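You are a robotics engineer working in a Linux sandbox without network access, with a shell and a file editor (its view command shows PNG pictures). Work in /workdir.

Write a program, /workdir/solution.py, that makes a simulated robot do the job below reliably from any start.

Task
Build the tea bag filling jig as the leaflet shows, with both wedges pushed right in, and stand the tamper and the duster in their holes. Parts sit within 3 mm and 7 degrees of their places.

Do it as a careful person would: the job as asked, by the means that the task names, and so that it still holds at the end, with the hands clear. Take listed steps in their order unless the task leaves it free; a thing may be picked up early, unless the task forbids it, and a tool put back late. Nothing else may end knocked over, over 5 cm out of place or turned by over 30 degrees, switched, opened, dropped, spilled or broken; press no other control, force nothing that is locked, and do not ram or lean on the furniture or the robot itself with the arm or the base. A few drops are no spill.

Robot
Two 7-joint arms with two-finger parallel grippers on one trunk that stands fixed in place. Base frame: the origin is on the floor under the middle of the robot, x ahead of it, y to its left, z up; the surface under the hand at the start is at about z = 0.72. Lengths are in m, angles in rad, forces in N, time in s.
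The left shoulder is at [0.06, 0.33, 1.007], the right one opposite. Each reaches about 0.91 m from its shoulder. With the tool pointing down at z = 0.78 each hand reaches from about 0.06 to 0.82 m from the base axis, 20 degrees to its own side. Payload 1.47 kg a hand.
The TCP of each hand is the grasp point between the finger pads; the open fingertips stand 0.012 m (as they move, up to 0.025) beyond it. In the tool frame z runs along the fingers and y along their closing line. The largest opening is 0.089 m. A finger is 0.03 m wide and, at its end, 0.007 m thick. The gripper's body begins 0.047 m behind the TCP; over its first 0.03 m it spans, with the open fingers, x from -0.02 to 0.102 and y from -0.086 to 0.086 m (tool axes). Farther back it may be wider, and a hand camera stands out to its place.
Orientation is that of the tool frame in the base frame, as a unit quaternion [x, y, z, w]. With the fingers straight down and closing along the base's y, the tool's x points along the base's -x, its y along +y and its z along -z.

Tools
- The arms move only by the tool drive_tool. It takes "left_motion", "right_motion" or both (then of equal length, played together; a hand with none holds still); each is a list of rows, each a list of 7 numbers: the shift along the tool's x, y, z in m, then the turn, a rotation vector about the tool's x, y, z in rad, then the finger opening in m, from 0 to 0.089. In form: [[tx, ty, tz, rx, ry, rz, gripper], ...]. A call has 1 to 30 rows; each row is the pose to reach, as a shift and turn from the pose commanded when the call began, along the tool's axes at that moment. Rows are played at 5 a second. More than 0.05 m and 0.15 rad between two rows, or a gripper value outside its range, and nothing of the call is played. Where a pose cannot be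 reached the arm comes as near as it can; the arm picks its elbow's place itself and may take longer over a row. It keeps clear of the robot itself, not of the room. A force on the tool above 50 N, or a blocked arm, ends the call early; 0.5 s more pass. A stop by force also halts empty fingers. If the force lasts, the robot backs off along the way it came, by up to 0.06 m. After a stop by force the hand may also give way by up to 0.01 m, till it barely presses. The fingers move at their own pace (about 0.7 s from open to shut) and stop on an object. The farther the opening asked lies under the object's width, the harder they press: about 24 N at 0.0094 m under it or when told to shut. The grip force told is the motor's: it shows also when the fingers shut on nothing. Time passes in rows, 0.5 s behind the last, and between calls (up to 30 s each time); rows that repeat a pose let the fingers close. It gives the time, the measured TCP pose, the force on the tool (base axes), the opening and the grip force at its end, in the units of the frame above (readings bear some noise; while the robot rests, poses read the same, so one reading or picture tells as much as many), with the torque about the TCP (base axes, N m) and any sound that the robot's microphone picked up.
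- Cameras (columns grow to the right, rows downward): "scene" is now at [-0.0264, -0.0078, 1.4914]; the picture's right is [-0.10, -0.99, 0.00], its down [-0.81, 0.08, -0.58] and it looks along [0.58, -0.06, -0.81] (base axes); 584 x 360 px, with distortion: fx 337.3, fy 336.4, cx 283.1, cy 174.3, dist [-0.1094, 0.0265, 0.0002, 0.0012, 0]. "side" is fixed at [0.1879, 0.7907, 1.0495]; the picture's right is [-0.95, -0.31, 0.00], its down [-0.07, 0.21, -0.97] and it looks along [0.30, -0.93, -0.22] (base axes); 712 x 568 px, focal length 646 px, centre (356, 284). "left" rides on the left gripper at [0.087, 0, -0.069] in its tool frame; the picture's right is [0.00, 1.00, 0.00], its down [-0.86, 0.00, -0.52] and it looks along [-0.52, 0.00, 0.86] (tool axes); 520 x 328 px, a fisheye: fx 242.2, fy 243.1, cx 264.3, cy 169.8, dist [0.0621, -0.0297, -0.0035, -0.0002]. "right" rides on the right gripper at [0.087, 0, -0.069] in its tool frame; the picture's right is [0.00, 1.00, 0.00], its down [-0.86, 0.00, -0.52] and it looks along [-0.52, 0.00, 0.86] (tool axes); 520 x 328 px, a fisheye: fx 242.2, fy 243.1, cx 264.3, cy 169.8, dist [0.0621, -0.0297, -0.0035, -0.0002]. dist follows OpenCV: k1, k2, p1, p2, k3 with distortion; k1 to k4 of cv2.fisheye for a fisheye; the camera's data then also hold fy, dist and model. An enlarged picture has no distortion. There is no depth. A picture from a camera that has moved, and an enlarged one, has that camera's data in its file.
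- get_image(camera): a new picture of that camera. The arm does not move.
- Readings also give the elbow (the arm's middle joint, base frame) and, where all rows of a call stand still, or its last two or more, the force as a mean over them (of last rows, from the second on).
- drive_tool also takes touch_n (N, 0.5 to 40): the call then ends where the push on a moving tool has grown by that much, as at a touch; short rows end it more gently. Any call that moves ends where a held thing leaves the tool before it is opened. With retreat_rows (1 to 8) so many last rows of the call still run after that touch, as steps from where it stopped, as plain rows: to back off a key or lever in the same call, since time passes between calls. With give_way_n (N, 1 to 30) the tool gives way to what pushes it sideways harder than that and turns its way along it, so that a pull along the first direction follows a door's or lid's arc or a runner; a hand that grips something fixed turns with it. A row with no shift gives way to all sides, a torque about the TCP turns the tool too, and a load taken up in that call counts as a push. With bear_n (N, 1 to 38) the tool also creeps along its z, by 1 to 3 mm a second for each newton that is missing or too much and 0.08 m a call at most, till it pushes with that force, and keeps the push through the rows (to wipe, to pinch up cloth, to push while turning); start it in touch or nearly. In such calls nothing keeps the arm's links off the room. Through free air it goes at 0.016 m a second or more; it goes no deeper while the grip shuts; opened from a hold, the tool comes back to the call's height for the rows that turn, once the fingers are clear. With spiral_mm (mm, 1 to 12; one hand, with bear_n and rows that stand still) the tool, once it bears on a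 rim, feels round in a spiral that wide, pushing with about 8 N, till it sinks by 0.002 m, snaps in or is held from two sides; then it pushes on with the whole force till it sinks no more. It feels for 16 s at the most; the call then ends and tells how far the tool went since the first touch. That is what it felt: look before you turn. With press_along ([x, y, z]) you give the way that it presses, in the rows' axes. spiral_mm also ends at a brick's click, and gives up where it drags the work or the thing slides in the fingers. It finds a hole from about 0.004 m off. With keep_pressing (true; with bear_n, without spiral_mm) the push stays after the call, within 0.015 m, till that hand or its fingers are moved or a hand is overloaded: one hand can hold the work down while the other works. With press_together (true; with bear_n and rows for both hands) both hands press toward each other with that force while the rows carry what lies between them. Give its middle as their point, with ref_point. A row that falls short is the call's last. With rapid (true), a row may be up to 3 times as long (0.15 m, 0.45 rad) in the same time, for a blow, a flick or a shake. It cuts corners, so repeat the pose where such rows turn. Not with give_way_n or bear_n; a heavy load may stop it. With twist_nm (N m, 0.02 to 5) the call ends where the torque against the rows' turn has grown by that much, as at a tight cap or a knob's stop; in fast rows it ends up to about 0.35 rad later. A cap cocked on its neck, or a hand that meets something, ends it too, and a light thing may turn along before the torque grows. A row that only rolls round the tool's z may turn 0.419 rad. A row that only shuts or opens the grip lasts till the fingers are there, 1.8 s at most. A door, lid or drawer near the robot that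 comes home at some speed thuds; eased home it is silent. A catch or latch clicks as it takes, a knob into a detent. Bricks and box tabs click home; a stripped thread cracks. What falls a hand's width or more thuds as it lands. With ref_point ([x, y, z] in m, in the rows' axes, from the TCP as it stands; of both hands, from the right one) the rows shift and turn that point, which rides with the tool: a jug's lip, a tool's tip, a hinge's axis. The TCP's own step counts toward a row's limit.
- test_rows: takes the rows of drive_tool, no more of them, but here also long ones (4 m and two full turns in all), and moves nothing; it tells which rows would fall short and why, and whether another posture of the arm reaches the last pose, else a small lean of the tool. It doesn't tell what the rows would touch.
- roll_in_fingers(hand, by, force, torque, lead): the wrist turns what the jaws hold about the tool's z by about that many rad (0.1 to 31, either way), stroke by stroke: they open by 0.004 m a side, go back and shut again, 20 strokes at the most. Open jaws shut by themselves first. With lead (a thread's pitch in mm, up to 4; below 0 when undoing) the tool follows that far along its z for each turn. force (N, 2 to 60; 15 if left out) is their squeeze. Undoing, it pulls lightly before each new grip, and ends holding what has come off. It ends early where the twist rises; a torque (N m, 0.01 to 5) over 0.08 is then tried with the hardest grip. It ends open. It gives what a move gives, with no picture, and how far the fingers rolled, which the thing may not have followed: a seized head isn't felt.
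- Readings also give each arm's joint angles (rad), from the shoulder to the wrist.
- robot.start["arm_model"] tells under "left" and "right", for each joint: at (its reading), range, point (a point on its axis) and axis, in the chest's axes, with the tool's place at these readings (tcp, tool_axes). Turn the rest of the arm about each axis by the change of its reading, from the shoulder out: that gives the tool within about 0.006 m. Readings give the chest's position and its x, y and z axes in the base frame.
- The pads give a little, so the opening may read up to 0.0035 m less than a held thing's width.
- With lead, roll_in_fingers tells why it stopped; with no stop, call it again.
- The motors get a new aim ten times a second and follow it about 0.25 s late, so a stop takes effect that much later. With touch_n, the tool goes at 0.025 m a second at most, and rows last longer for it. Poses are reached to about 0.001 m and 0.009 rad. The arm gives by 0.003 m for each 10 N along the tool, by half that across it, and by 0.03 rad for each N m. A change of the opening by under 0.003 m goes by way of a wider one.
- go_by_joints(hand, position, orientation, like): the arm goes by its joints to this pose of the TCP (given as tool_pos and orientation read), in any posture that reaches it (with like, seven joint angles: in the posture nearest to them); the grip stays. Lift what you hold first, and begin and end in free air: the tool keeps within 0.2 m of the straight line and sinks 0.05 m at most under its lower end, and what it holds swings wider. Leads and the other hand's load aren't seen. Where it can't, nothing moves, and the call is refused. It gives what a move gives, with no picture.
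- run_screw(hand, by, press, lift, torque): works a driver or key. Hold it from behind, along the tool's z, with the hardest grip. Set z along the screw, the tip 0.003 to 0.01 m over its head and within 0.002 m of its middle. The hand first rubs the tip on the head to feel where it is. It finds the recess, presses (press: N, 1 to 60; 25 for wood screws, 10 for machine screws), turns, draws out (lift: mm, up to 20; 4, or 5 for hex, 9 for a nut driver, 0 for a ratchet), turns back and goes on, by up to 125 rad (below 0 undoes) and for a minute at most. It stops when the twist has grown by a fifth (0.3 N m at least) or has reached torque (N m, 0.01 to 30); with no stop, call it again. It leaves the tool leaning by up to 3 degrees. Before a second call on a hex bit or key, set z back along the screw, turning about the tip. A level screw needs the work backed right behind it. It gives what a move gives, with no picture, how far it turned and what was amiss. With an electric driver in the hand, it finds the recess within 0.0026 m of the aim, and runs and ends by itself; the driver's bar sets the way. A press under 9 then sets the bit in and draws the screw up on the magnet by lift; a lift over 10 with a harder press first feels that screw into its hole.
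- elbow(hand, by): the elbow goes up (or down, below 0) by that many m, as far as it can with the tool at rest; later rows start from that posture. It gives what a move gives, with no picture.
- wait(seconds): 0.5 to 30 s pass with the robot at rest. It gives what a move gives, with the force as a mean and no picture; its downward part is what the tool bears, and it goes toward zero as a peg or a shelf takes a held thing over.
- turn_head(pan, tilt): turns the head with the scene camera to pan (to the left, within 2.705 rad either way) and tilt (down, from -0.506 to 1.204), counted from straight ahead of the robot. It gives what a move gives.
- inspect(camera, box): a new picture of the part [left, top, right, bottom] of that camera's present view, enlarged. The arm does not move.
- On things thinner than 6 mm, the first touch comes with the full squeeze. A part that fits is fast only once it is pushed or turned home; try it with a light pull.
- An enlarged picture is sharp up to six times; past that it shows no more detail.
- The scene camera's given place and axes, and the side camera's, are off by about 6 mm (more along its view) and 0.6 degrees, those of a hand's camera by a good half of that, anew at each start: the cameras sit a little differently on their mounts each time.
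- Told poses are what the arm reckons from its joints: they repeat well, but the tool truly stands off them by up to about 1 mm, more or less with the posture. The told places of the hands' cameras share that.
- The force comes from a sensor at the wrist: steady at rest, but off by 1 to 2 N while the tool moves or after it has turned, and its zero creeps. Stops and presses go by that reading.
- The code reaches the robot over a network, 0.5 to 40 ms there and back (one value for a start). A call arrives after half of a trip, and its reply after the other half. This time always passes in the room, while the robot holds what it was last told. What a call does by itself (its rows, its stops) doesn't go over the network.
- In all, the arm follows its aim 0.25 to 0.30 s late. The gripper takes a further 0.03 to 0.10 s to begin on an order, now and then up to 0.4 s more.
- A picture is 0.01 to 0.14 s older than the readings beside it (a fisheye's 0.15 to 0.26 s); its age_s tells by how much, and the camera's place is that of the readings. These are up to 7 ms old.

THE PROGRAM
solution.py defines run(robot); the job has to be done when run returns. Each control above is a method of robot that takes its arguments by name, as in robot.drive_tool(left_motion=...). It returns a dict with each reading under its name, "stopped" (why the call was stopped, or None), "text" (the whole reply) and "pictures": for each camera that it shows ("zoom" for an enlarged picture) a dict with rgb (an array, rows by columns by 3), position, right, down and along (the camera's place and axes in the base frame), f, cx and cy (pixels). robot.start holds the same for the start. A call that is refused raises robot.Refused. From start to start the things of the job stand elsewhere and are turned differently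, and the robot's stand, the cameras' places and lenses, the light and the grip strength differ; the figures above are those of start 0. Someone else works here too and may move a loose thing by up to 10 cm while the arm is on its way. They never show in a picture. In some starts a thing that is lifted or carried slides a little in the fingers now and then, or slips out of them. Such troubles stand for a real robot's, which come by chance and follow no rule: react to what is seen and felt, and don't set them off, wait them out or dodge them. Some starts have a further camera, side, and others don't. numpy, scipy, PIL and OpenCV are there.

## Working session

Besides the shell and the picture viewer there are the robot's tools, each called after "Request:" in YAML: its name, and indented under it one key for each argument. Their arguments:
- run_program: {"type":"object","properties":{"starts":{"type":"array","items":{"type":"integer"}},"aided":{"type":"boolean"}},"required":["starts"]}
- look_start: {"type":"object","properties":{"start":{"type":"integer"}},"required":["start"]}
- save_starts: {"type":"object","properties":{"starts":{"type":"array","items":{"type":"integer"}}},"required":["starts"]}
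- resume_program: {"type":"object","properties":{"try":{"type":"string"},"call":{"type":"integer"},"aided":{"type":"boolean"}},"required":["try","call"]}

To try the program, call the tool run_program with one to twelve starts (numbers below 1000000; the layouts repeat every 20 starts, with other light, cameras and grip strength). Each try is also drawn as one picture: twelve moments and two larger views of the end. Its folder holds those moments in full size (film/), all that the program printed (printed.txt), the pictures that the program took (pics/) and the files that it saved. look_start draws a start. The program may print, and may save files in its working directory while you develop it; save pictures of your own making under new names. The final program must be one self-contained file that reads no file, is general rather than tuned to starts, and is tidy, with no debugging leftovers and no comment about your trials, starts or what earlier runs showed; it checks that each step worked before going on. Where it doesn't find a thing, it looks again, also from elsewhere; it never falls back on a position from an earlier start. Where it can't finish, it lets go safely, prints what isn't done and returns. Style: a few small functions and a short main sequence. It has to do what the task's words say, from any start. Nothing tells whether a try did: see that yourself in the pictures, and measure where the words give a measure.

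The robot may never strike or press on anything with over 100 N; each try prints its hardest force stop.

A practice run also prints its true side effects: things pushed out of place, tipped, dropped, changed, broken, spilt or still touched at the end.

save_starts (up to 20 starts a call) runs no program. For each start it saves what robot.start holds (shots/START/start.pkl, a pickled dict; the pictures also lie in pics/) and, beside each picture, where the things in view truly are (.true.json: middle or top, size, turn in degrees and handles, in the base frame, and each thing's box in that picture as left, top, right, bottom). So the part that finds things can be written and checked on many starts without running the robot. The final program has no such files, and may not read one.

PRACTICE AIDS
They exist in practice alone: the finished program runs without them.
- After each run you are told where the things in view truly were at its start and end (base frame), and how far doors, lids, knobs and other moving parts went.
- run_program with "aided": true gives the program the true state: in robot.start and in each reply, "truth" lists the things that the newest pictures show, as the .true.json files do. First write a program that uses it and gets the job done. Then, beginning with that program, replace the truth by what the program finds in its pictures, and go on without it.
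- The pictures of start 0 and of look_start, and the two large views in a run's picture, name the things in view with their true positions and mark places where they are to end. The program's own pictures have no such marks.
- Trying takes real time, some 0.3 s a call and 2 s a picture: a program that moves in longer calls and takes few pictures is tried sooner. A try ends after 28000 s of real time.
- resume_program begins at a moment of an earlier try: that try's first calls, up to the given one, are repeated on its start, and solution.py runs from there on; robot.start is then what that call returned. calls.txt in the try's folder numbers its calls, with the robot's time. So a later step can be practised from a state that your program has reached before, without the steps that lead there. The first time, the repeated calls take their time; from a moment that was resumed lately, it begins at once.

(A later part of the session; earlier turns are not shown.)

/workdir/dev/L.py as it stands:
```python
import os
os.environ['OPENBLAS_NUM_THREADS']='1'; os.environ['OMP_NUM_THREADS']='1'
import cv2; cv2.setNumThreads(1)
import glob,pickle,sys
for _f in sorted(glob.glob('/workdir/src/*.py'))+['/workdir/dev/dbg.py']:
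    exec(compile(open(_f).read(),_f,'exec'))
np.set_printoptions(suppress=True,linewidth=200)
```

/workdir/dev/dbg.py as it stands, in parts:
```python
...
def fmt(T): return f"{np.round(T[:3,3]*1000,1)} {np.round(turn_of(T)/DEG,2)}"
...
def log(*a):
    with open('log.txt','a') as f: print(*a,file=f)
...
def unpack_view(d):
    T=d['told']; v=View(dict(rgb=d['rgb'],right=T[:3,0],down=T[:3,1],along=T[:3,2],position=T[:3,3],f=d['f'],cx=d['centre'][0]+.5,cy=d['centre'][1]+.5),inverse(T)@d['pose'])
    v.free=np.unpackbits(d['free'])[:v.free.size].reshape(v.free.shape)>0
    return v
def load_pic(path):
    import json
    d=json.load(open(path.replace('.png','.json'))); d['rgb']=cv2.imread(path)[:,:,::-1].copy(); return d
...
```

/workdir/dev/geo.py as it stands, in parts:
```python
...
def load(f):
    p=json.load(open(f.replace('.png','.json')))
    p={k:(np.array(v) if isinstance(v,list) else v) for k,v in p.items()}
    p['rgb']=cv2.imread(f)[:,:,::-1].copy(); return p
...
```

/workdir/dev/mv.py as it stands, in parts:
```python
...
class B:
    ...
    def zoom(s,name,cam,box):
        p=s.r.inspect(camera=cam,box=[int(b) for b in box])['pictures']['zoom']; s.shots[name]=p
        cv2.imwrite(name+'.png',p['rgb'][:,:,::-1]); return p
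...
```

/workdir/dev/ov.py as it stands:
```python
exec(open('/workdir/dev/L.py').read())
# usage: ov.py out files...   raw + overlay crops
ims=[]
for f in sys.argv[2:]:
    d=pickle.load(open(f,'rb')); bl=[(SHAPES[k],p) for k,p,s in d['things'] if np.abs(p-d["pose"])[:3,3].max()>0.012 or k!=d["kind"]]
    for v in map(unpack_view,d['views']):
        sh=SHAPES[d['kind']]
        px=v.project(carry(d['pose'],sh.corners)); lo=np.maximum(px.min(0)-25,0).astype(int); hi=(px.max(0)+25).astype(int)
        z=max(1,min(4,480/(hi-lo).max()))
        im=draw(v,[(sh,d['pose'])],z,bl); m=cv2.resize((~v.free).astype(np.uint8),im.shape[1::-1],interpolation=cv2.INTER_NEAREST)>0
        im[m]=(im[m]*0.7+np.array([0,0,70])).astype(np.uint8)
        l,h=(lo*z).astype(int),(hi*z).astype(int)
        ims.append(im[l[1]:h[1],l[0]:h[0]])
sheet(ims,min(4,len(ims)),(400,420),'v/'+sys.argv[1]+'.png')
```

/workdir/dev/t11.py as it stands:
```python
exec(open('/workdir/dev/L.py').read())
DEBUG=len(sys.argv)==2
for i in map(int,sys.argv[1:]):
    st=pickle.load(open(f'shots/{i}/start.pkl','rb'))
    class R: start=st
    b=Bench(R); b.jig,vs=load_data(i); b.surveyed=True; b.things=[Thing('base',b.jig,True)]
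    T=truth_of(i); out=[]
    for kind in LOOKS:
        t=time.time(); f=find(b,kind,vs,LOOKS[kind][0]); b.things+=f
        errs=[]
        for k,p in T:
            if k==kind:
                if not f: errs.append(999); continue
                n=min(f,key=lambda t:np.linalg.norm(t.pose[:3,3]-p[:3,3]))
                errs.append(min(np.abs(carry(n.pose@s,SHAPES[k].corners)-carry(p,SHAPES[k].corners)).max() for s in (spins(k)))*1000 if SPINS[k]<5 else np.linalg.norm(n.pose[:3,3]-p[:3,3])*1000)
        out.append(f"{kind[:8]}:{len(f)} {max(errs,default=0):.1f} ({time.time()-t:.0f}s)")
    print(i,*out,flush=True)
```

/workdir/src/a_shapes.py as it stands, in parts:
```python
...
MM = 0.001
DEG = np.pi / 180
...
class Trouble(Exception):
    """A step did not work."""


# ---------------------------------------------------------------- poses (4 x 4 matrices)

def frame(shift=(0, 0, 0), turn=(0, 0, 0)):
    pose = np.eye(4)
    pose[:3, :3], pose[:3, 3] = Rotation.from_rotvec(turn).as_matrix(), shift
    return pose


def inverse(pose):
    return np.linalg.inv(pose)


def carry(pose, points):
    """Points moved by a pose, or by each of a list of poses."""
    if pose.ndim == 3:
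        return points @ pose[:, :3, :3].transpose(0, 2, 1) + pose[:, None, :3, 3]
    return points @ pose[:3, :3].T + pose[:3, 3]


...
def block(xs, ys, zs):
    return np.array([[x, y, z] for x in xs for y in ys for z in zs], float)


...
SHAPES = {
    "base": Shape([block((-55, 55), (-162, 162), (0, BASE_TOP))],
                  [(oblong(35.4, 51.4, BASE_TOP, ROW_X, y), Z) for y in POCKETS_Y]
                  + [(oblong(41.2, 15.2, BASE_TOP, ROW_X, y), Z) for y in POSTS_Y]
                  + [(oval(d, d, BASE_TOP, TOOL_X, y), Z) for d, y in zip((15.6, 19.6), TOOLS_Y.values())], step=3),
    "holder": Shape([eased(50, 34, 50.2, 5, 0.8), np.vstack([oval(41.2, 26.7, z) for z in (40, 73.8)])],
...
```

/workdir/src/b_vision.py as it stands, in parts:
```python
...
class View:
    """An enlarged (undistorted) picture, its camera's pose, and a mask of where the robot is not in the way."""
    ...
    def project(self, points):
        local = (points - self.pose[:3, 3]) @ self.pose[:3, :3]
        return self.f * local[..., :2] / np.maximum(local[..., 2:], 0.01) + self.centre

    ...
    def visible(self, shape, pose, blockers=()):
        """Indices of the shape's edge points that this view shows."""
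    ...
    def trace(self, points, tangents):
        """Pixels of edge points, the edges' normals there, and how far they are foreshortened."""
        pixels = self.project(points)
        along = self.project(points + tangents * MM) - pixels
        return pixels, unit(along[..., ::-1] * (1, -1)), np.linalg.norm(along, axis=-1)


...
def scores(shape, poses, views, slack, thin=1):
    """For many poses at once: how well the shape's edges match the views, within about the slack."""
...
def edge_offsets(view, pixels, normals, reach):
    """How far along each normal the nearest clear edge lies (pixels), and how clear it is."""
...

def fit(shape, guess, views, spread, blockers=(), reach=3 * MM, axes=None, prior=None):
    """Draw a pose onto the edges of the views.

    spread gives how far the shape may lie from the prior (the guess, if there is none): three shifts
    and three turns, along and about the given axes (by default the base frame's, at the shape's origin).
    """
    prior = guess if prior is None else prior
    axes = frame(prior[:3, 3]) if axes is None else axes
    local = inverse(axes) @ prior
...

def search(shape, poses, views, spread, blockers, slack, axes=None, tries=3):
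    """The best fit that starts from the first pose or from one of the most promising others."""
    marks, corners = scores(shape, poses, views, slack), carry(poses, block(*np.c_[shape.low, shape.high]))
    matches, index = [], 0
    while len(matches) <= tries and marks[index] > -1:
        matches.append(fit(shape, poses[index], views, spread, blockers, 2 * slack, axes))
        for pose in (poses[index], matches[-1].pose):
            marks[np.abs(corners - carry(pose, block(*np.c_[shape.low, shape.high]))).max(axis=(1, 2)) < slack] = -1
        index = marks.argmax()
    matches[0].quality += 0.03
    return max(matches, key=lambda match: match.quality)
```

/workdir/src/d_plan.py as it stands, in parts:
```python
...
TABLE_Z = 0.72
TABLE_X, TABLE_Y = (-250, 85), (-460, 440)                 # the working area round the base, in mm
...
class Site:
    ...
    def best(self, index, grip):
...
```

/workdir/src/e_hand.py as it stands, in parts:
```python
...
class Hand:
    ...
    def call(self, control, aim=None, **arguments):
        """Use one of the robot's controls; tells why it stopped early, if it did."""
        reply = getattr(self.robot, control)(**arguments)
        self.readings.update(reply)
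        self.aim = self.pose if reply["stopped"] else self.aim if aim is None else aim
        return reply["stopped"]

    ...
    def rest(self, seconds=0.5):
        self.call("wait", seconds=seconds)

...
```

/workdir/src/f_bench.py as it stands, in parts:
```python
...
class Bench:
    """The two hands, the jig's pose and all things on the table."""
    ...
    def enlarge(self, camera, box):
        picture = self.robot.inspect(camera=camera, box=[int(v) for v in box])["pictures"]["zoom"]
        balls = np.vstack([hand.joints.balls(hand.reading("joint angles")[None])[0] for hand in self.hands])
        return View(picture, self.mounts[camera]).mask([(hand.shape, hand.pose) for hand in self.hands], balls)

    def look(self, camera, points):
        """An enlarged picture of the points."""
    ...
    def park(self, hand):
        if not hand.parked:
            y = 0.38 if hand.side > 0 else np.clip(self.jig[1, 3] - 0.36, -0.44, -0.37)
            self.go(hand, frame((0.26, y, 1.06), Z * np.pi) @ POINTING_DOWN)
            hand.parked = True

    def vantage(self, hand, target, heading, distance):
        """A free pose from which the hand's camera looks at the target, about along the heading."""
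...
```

```bash
cd /workdir; (python dev/t11.py 0 1 2 3 4 5 6 7 8 9 > /tmp/a.txt & python dev/t11.py 10 11 12 13 14 15 16 17 18 19 > /tmp/b.txt; wait); cat /tmp/a.txt /tmp/b.txt | sed 's/ ([0-9]*s)//g'; python dev/ov.py a $(ls runs/013_start5/k*funnel* | sed -n '1p;3p;4p;5p') runs/013_start5/k0{19,20}*
```

```text
0 bar:1 0.9 tool rac:1 0.0 funnel r:1 0.0 upright:2 0.6 holder:4 1.3 duster:1 1.8 tamper:1 1.4 funnel:4 3.1 wedge:2 2.0
1 bar:1 2.2 tool rac:1 0.0 funnel r:1 0.0 upright:2 2.9 holder:4 4.1 duster:1 4.7 tamper:1 4.4 funnel:4 2.3 wedge:2 2.0
2 bar:1 1.0 tool rac:1 0.0 funnel r:1 0.0 upright:2 1.8 holder:4 1.7 duster:1 2.8 tamper:1 2.7 funnel:4 2.3 wedge:2 2.0
3 bar:1 1.3 tool rac:1 0.0 funnel r:1 0.0 upright:2 0.9 holder:4 2.1 duster:1 2.0 tamper:1 2.9 funnel:4 1.5 wedge:2 2.0
4 bar:1 1.9 tool rac:1 0.0 funnel r:1 0.0 upright:2 1.7 holder:4 1.1 duster:1 1.4 tamper:1 1.9 funnel:4 2.1 wedge:2 2.4
5 bar:1 2.2 tool rac:1 0.0 funnel r:1 0.0 upright:2 1.4 holder:4 2.9 duster:1 1.6 tamper:1 2.8 funnel:4 3.1 wedge:2 1.1
6 bar:1 0.3 tool rac:1 0.0 funnel r:1 0.0 upright:2 1.1 holder:4 1.8 duster:1 1.8 tamper:1 1.8 funnel:4 1.1 wedge:2 1.5
7 bar:1 1.9 tool rac:1 0.0 funnel r:1 0.0 upright:2 1.2 holder:4 2.5 duster:1 1.6 tamper:1 1.5 funnel:4 2.9 wedge:2 3.8
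8 bar:1 1.0 tool rac:1 0.0 funnel r:1 0.0 upright:2 1.9 holder:4 4.5 duster:1 3.1 tamper:1 2.1 funnel:4 1.3 wedge:2 1.3
9 bar:1 1.5 tool rac:1 0.0 funnel r:1 0.0 upright:2 2.4 holder:4 3.1 duster:1 2.4 tamper:1 1.9 funnel:4 1.8 wedge:2 1.6
10 bar:1 2.7 tool rac:1 0.0 funnel r:1 0.0 upright:2 0.6 holder:4 4.3 duster:1 1.8 tamper:1 1.4 funnel:4 1.5 wedge:2 1.3
11 bar:1 1.5 tool rac:1 0.0 funnel r:1 0.0 upright:2 1.7 holder:4 1.6 duster:1 1.7 tamper:1 0.9 funnel:4 2.1 wedge:2 1.4
12 bar:1 2.4 tool rac:1 0.0 funnel r:1 0.0 upright:2 1.4 holder:4 2.1 duster:1 2.1 tamper:1 1.7 funnel:4 2.9 wedge:2 2.4
13 bar:1 1.4 tool rac:1 0.0 funnel r:1 0.0 upright:2 2.4 holder:4 5.4 duster:1 2.3 tamper:1 2.5 funnel:4 1.0 wedge:2 1.4
14 bar:1 1.0 tool rac:1 0.0 funnel r:1 0.0 upright:2 0.8 holder:4 1.5 duster:1 0.8 tamper:1 1.7 funnel:4 1.5 wedge:2 1.4
15 bar:1 0.8 tool rac:1 0.0 funnel r:1 0.0 upright:2 2.5 holder:4 3.0 duster:1 3.3 tamper:1 2.8 funnel:4 1.6 wedge:2 1.2
16 bar:1 0.7 tool rac:1 0.0 funnel r:1 0.0 upright:2 1.5 holder:4 1.8 duster:1 2.0 tamper:1 1.3 funnel:4 2.6 wedge:2 1.5
17 bar:1 0.7 tool rac:1 0.0 funnel r:1 0.0 upright:2 1.3 holder:4 2.0 duster:1 2.5 tamper:1 2.0 funnel:4 2.3 wedge:2 1.8
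18 bar:1 1.8 tool rac:1 0.0 funnel r:1 0.0 upright:2 2.4 holder:4 2.8 duster:1 3.8 tamper:1 3.3 funnel:4 2.2 wedge:2 1.5
19 bar:1 1.2 tool rac:1 0.0 funnel r:1 0.0 upright:2 0.9 holder:4 2.2 duster:1 1.5 tamper:1 1.4 funnel:4 3.3 wedge:2 2.2
```

View /workdir/v/a.png

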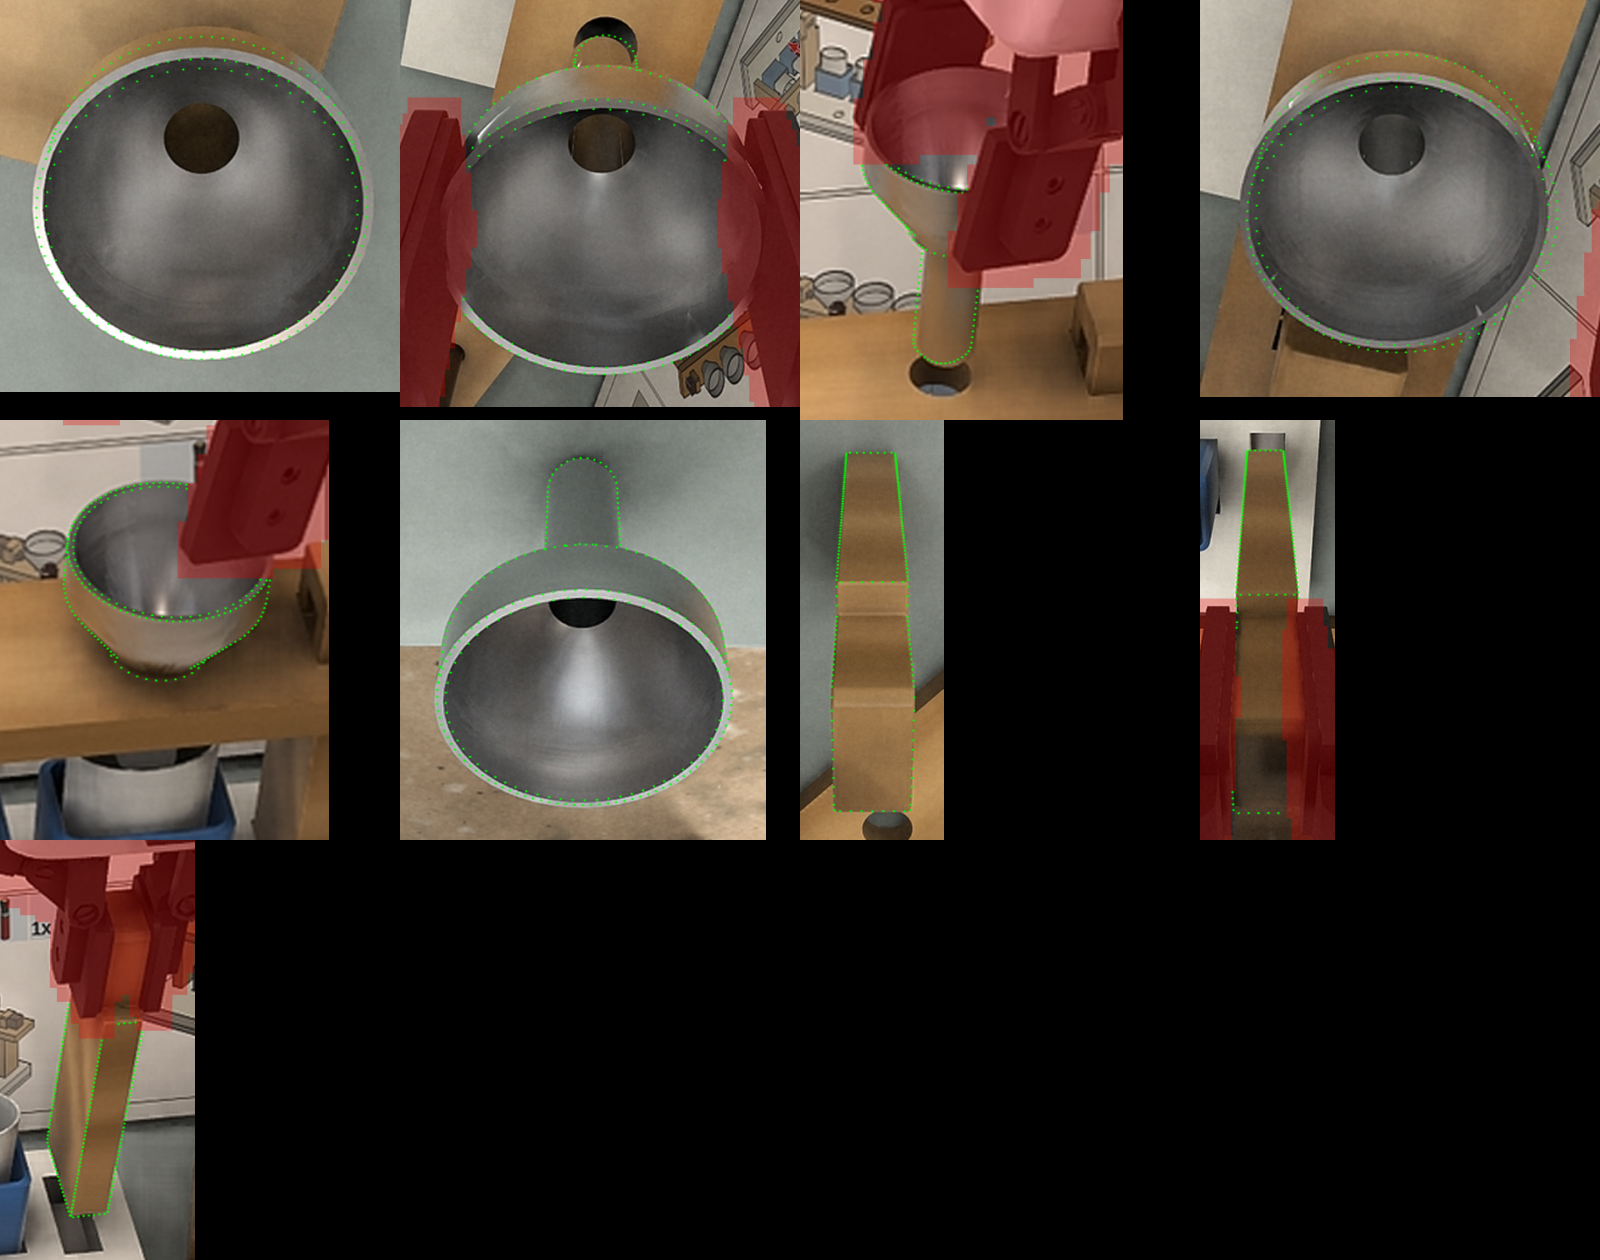

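```bash
cd /workdir; cp -r src src_old1; python - <<'E'
p='src/b_vision.py'; s=open(p).read()
s=s[:s.index('def search(')]+'''def grid_round(pose, axes, spread, radius, most):
    """At most so many poses that cover twice the spread round a pose (the first of them), and their spacing."""
    for step in 1.5 * MM * 1.15 ** np.arange(40):
        steps = step * np.repeat((1, 1 / radius), 3)
        counts = (2 * np.array(spread) / steps).astype(int)
        if np.prod(2 * counts + 1) <= most:
            break
    grid = steps * list(product(*(sorted(range(-count, count + 1), key=abs) for count in counts)))
    changes = np.tile(np.eye(4), (len(grid), 1, 1))
    changes[:, :3, :3], changes[:, :3, 3] = Rotation.from_rotvec(grid[:, 3:]).as_matrix(), grid[:, :3]
    return axes @ changes @ inverse(axes) @ pose, step


def search(shape, guess, views, spread, blockers=(), axes=None, most=1500):
    """Like fit, but it also starts from the most promising poses round the guess, and takes the best."""
    axes = frame(carry(guess, shape.middle)) if axes is None else axes
    poses, step = grid_round(guess, axes, spread, shape.radius, most)
    box = block(*np.c_[shape.low, shape.high])
    marks, boxes, matches, index = scores(shape, poses, views, step), carry(poses, box), [], 0
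    while len(matches) < 5 and marks[index] > -1:
        matches.append(fit(shape, poses[index], views, spread, blockers, max(2 * MM, 1.3 * step), axes, guess))
        for pose in (poses[index], matches[-1].pose):
            marks[np.abs(boxes - carry(pose, box)).max(axis=(1, 2)) < 0.9 * step] = -1
        index = marks.argmax()
    return max(matches, key=lambda match: match.quality + 0.02 * (match is matches[0]))
'''
s=s.replace('''def fit(shape, guess, views, spread,''','''def spread_of(shifts, turns):
    """A spread from three shifts in mm and three turns in degrees."""
    return np.r_[np.array(shifts) * MM, np.array(turns) * DEG]


def fit(shape, guess, views, spread,''')
open(p,'w').write(s)

open('src/g_survey.py','w').write('''
# ---------------------------------------------------------------- pictures of the table

def outline(pose, xs, ys, zs):
    return carry(pose, block(xs, ys, zs) * MM)


def find_base(bench):
    """The jig's rough pose from the head's camera."""
    shape = SHAPES["base"]
    height, width = bench.robot.start["pictures"]["scene"]["rgb"].shape[:2]
    for pan, tilt in ((-0.15, 0.95), (-0.4, 0.9), (0.15, 0.9)):
        bench.hands[0].call("turn_head", pan=pan, tilt=tilt)
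        bench.hands[0].rest()
        view = bench.enlarge("scene", (0.25 * width, 0.15 * height, 0.75 * width, 0.75 * height))
        match = search(shape, frame((0.6, -0.05, TABLE_Z)), [view], spread_of((130, 130, 1), (0.1, 0.1, 1)), most=5000)
        match = search(shape, match.pose, [view], spread_of((6, 6, 0.5), (0.1, 0.1, 4)))
        if match.quality > 0.55:
            bench.head = view.told
            return match.pose
    raise Trouble("the jig's base is not to be seen")


def calibrate(bench, camera, view):
    """With one more view of the base, work out anew the jig's pose and how the cameras sit on their mounts."""
    shape = SHAPES["base"]
    far = 5 if any(name == camera != "scene" for name, *_ in bench.sightings) else 18
    match = search(shape, bench.jig, [view], spread_of((far, far, far / 2), (0.4, 0.4, 0.5)), most=3000)
    if DEBUG: print(camera, round(match.quality, 2), round(match.seen, 2), fmt(match.pose))  #dev
    if match.quality < 0.65 or match.seen < 0.25:
        return
    index = view.visible(shape, match.pose)
    pixels, normals, _ = view.trace(carry(match.pose, shape.points[index]), shape.tangents[index] @ match.pose[:3, :3].T)
    offsets, clear = edge_offsets(view, pixels, normals, 1.5)
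    weights = np.sqrt(50 * clear / len(index)) / (1 + (2 * offsets) ** 2)
    bench.sightings.append((camera, view, shape.points[index], pixels + offsets[:, None] * normals,
                            normals * weights[:, None]))
    spreads = np.ravel([np.repeat((3 * MM, 0.35 * DEG), 3) * (2 if name == "scene" else 1) for name in bench.mounts])

    def unpack(values):
        mounts = [frame(v[:3], v[3:]) for v in values[4:].reshape(-1, 6)]
        return frame(values[:3], Z * values[3]), dict(zip(bench.mounts, mounts))

    def errors(values):
        jig, mounts = unpack(values)
        misses = [values[4:] / spreads, [(values[2] - TABLE_Z) / MM]]
        for name, seen, points, edges, across in bench.sightings:
            seen.pose = seen.told @ mounts[name]
            misses.append(np.sum((seen.project(carry(jig, points)) - edges) * across, axis=1))
        return np.concatenate(misses)

    bench.jig, bench.mounts = unpack(least_squares(errors, np.r_[bench.jig[:3, 3], 0, 0 * spreads], x_scale=0.01).x)
    bench.table = bench.jig


# Where the left hand's camera looks (the right one's mirrors it): heading, distance, target and width of the picture.
VANTAGES = ((15, 450, (-80, 220), (20, 440)), (90, 450, (-80, 250), (0, 440)), (90, 300, (0, -40), (-180, 180)),
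            (-90, 300, (0, 40), (-180, 180)), (-80, 450, (-80, 170), (-160, 400)))


def table_pictures(bench):
    """Pictures of the table, each with its camera: from the head, and from each hand in several directions."""
    for hand in bench.hands[::-1]:
        bench.park(hand)
    for y in (-290, 0, 270):
        yield "scene", bench.look("scene", outline(bench.table, TABLE_X, (y - 180, y + 180), (0, 150)))
    for hand, (heading, distance, (x, y), ys) in product(bench.hands[::-1], VANTAGES):
        target = carry(bench.table, np.array([x, hand.side * y, 0]) * MM)
        pose = bench.vantage(hand, target, hand.side * heading * DEG, distance * MM)
        if pose is not None and attempt(bench.travel, hand, pose):
            hand.rest()
            yield hand.name, bench.look(hand.name, outline(bench.table, TABLE_X, hand.side * np.array(ys), (0, 100)))


def first_views(bench):
    """Find the base, calibrate the cameras on it, and return views of the whole table."""
    bench.jig = bench.table = find_base(bench)
    for camera in bench.mounts:
        calibrate(bench, camera, bench.look(camera, carry(bench.jig, SHAPES["base"].corners * 1.2)))
    pictures = []
    for camera, view in table_pictures(bench):
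        calibrate(bench, camera, view)
        pictures.append((camera, view))
    for camera, view in pictures:
        view.pose = view.told @ bench.mounts[camera]
    return [view for _, view in pictures]
''')

p='src/a_shapes.py'; s=open(p).read()
s=s.replace('''    """A step did not work."""
''','''    """A step did not work."""


def attempt(step, *arguments):
    """Run a step and tell whether it worked."""
    try:
        step(*arguments)
    except Trouble as trouble:
        print(f"Setback: {trouble}.")
        log("SETBACK", trouble)  #dev
        return False
    return True
''')
open(p,'w').write(s)
E
cat > dev/t17.py <<'E'
exec(open('/workdir/dev/L.py').read())
# offline check of the base search + calibration on saved views
DEBUG=True
for r,i in (('014_start5',5),('014_start1',1)):
    st=pickle.load(open(f'shots/{i}/start.pkl','rb'))
    class R: start=st
    b=Bench(R); d=pickle.load(open(f'runs/{r}/cal.pkl','rb')); fs=sorted(glob.glob(f'runs/{r}/pics/*zoom.png'))
    v=View(load_pic(fs[0]),np.eye(4)); t=time.time(); shape=SHAPES['base']
    match = search(shape, frame((0.6, -0.05, TABLE_Z)), [v], spread_of((130, 130, 1), (0.1, 0.1, 1)), most=5000)
    match = search(shape, match.pose, [v], spread_of((6, 6, 0.5), (0.1, 0.1, 4))); print(match.quality,fmt(match.pose),time.time()-t); b.jig=match.pose
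    for c,f in zip(b.mounts,fs[1:4]): calibrate(b,c,View(load_pic(f),b.mounts[c]))
    for k in (6,10,12):
        v=unpack_view(d['views'][k]); v.pose=v.told@b.mounts['right']; calibrate(b,'right',v)
    print(fmt(b.jig),{k:fmt(m) for k,m in b.mounts.items()},time.time()-t)
E
python dev/t17.py
```

```text
0.883249518689108 [ 643.7 -107.7  720.4] [ 0.   -0.03 -1.28] 0.8510217666625977
scene 0.88 1.0 [ 631.8 -107.6  733.5] [ 0.26 -0.33 -0.79]
right 0.77 1.0 [ 637.5 -117.   720.7] [-0.19  0.14 -0.22]
left 0.78 1.0 [ 640.2 -113.2  720.3] [ 0.1  -0.08  0.12]
right 0.96 1.0 [ 638.4 -119.2  721.6] [ 0.06  0.17 -0.03]
right 0.94 1.0 [ 641.2 -115.6  720.4] [-0.08 -0.07 -0.1 ]
right 0.93 1.0 [ 641.5 -116.2  720.7] [-0.09 -0.12 -0.13]
[ 640.5 -116.2  720. ] [ 0.    0.   -0.14] {'scene': '[ 2.8 -3.6 15.7] [-0.19  0.31 -0.64]', 'right': '[-1.7  0.9  2.5] [-0.07  0.19  0.12]', 'left': '[-1.6  0.8  0.6] [ 0.02 -0.15  0.14]'} 3.4817752838134766
0.8945659013701796 [ 597.  -108.5  720.4] [-0.   -0.03 -0.31] 0.712993860244751
scene 0.88 1.0 [ 589.  -108.   731.4] [ 0.19 -0.22 -0.22]
right 0.91 0.88 [ 595.7 -116.4  716.4] [ 0.    0.   -0.21]
left 0.88 1.0 [ 591.3 -115.5  717.9] [ 0.06 -0.33  0.16]
right 0.97 1.0 [ 590.3 -116.3  719.4] [-0.31  0.03 -0.04]
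right 0.95 1.0 [ 591.7 -116.2  720.5] [ 0.   -0.07 -0.02]
right 0.94 1.0 [ 592.1 -115.7  720.4] [ 0.02 -0.1  -0.02]
[ 591.7 -116.4  719.9] [ 0.    0.   -0.06] {'scene': '[ 2.8 -0.3 10.8] [-0.22  0.31 -0.23]', 'right': '[-0.5 -2.6 -4.1] [-0.25  0.08 -0.16]', 'left': '[ 0.1  2.  -0.5] [ 0.   -0.16  0.12]'} 3.390836715698242
```

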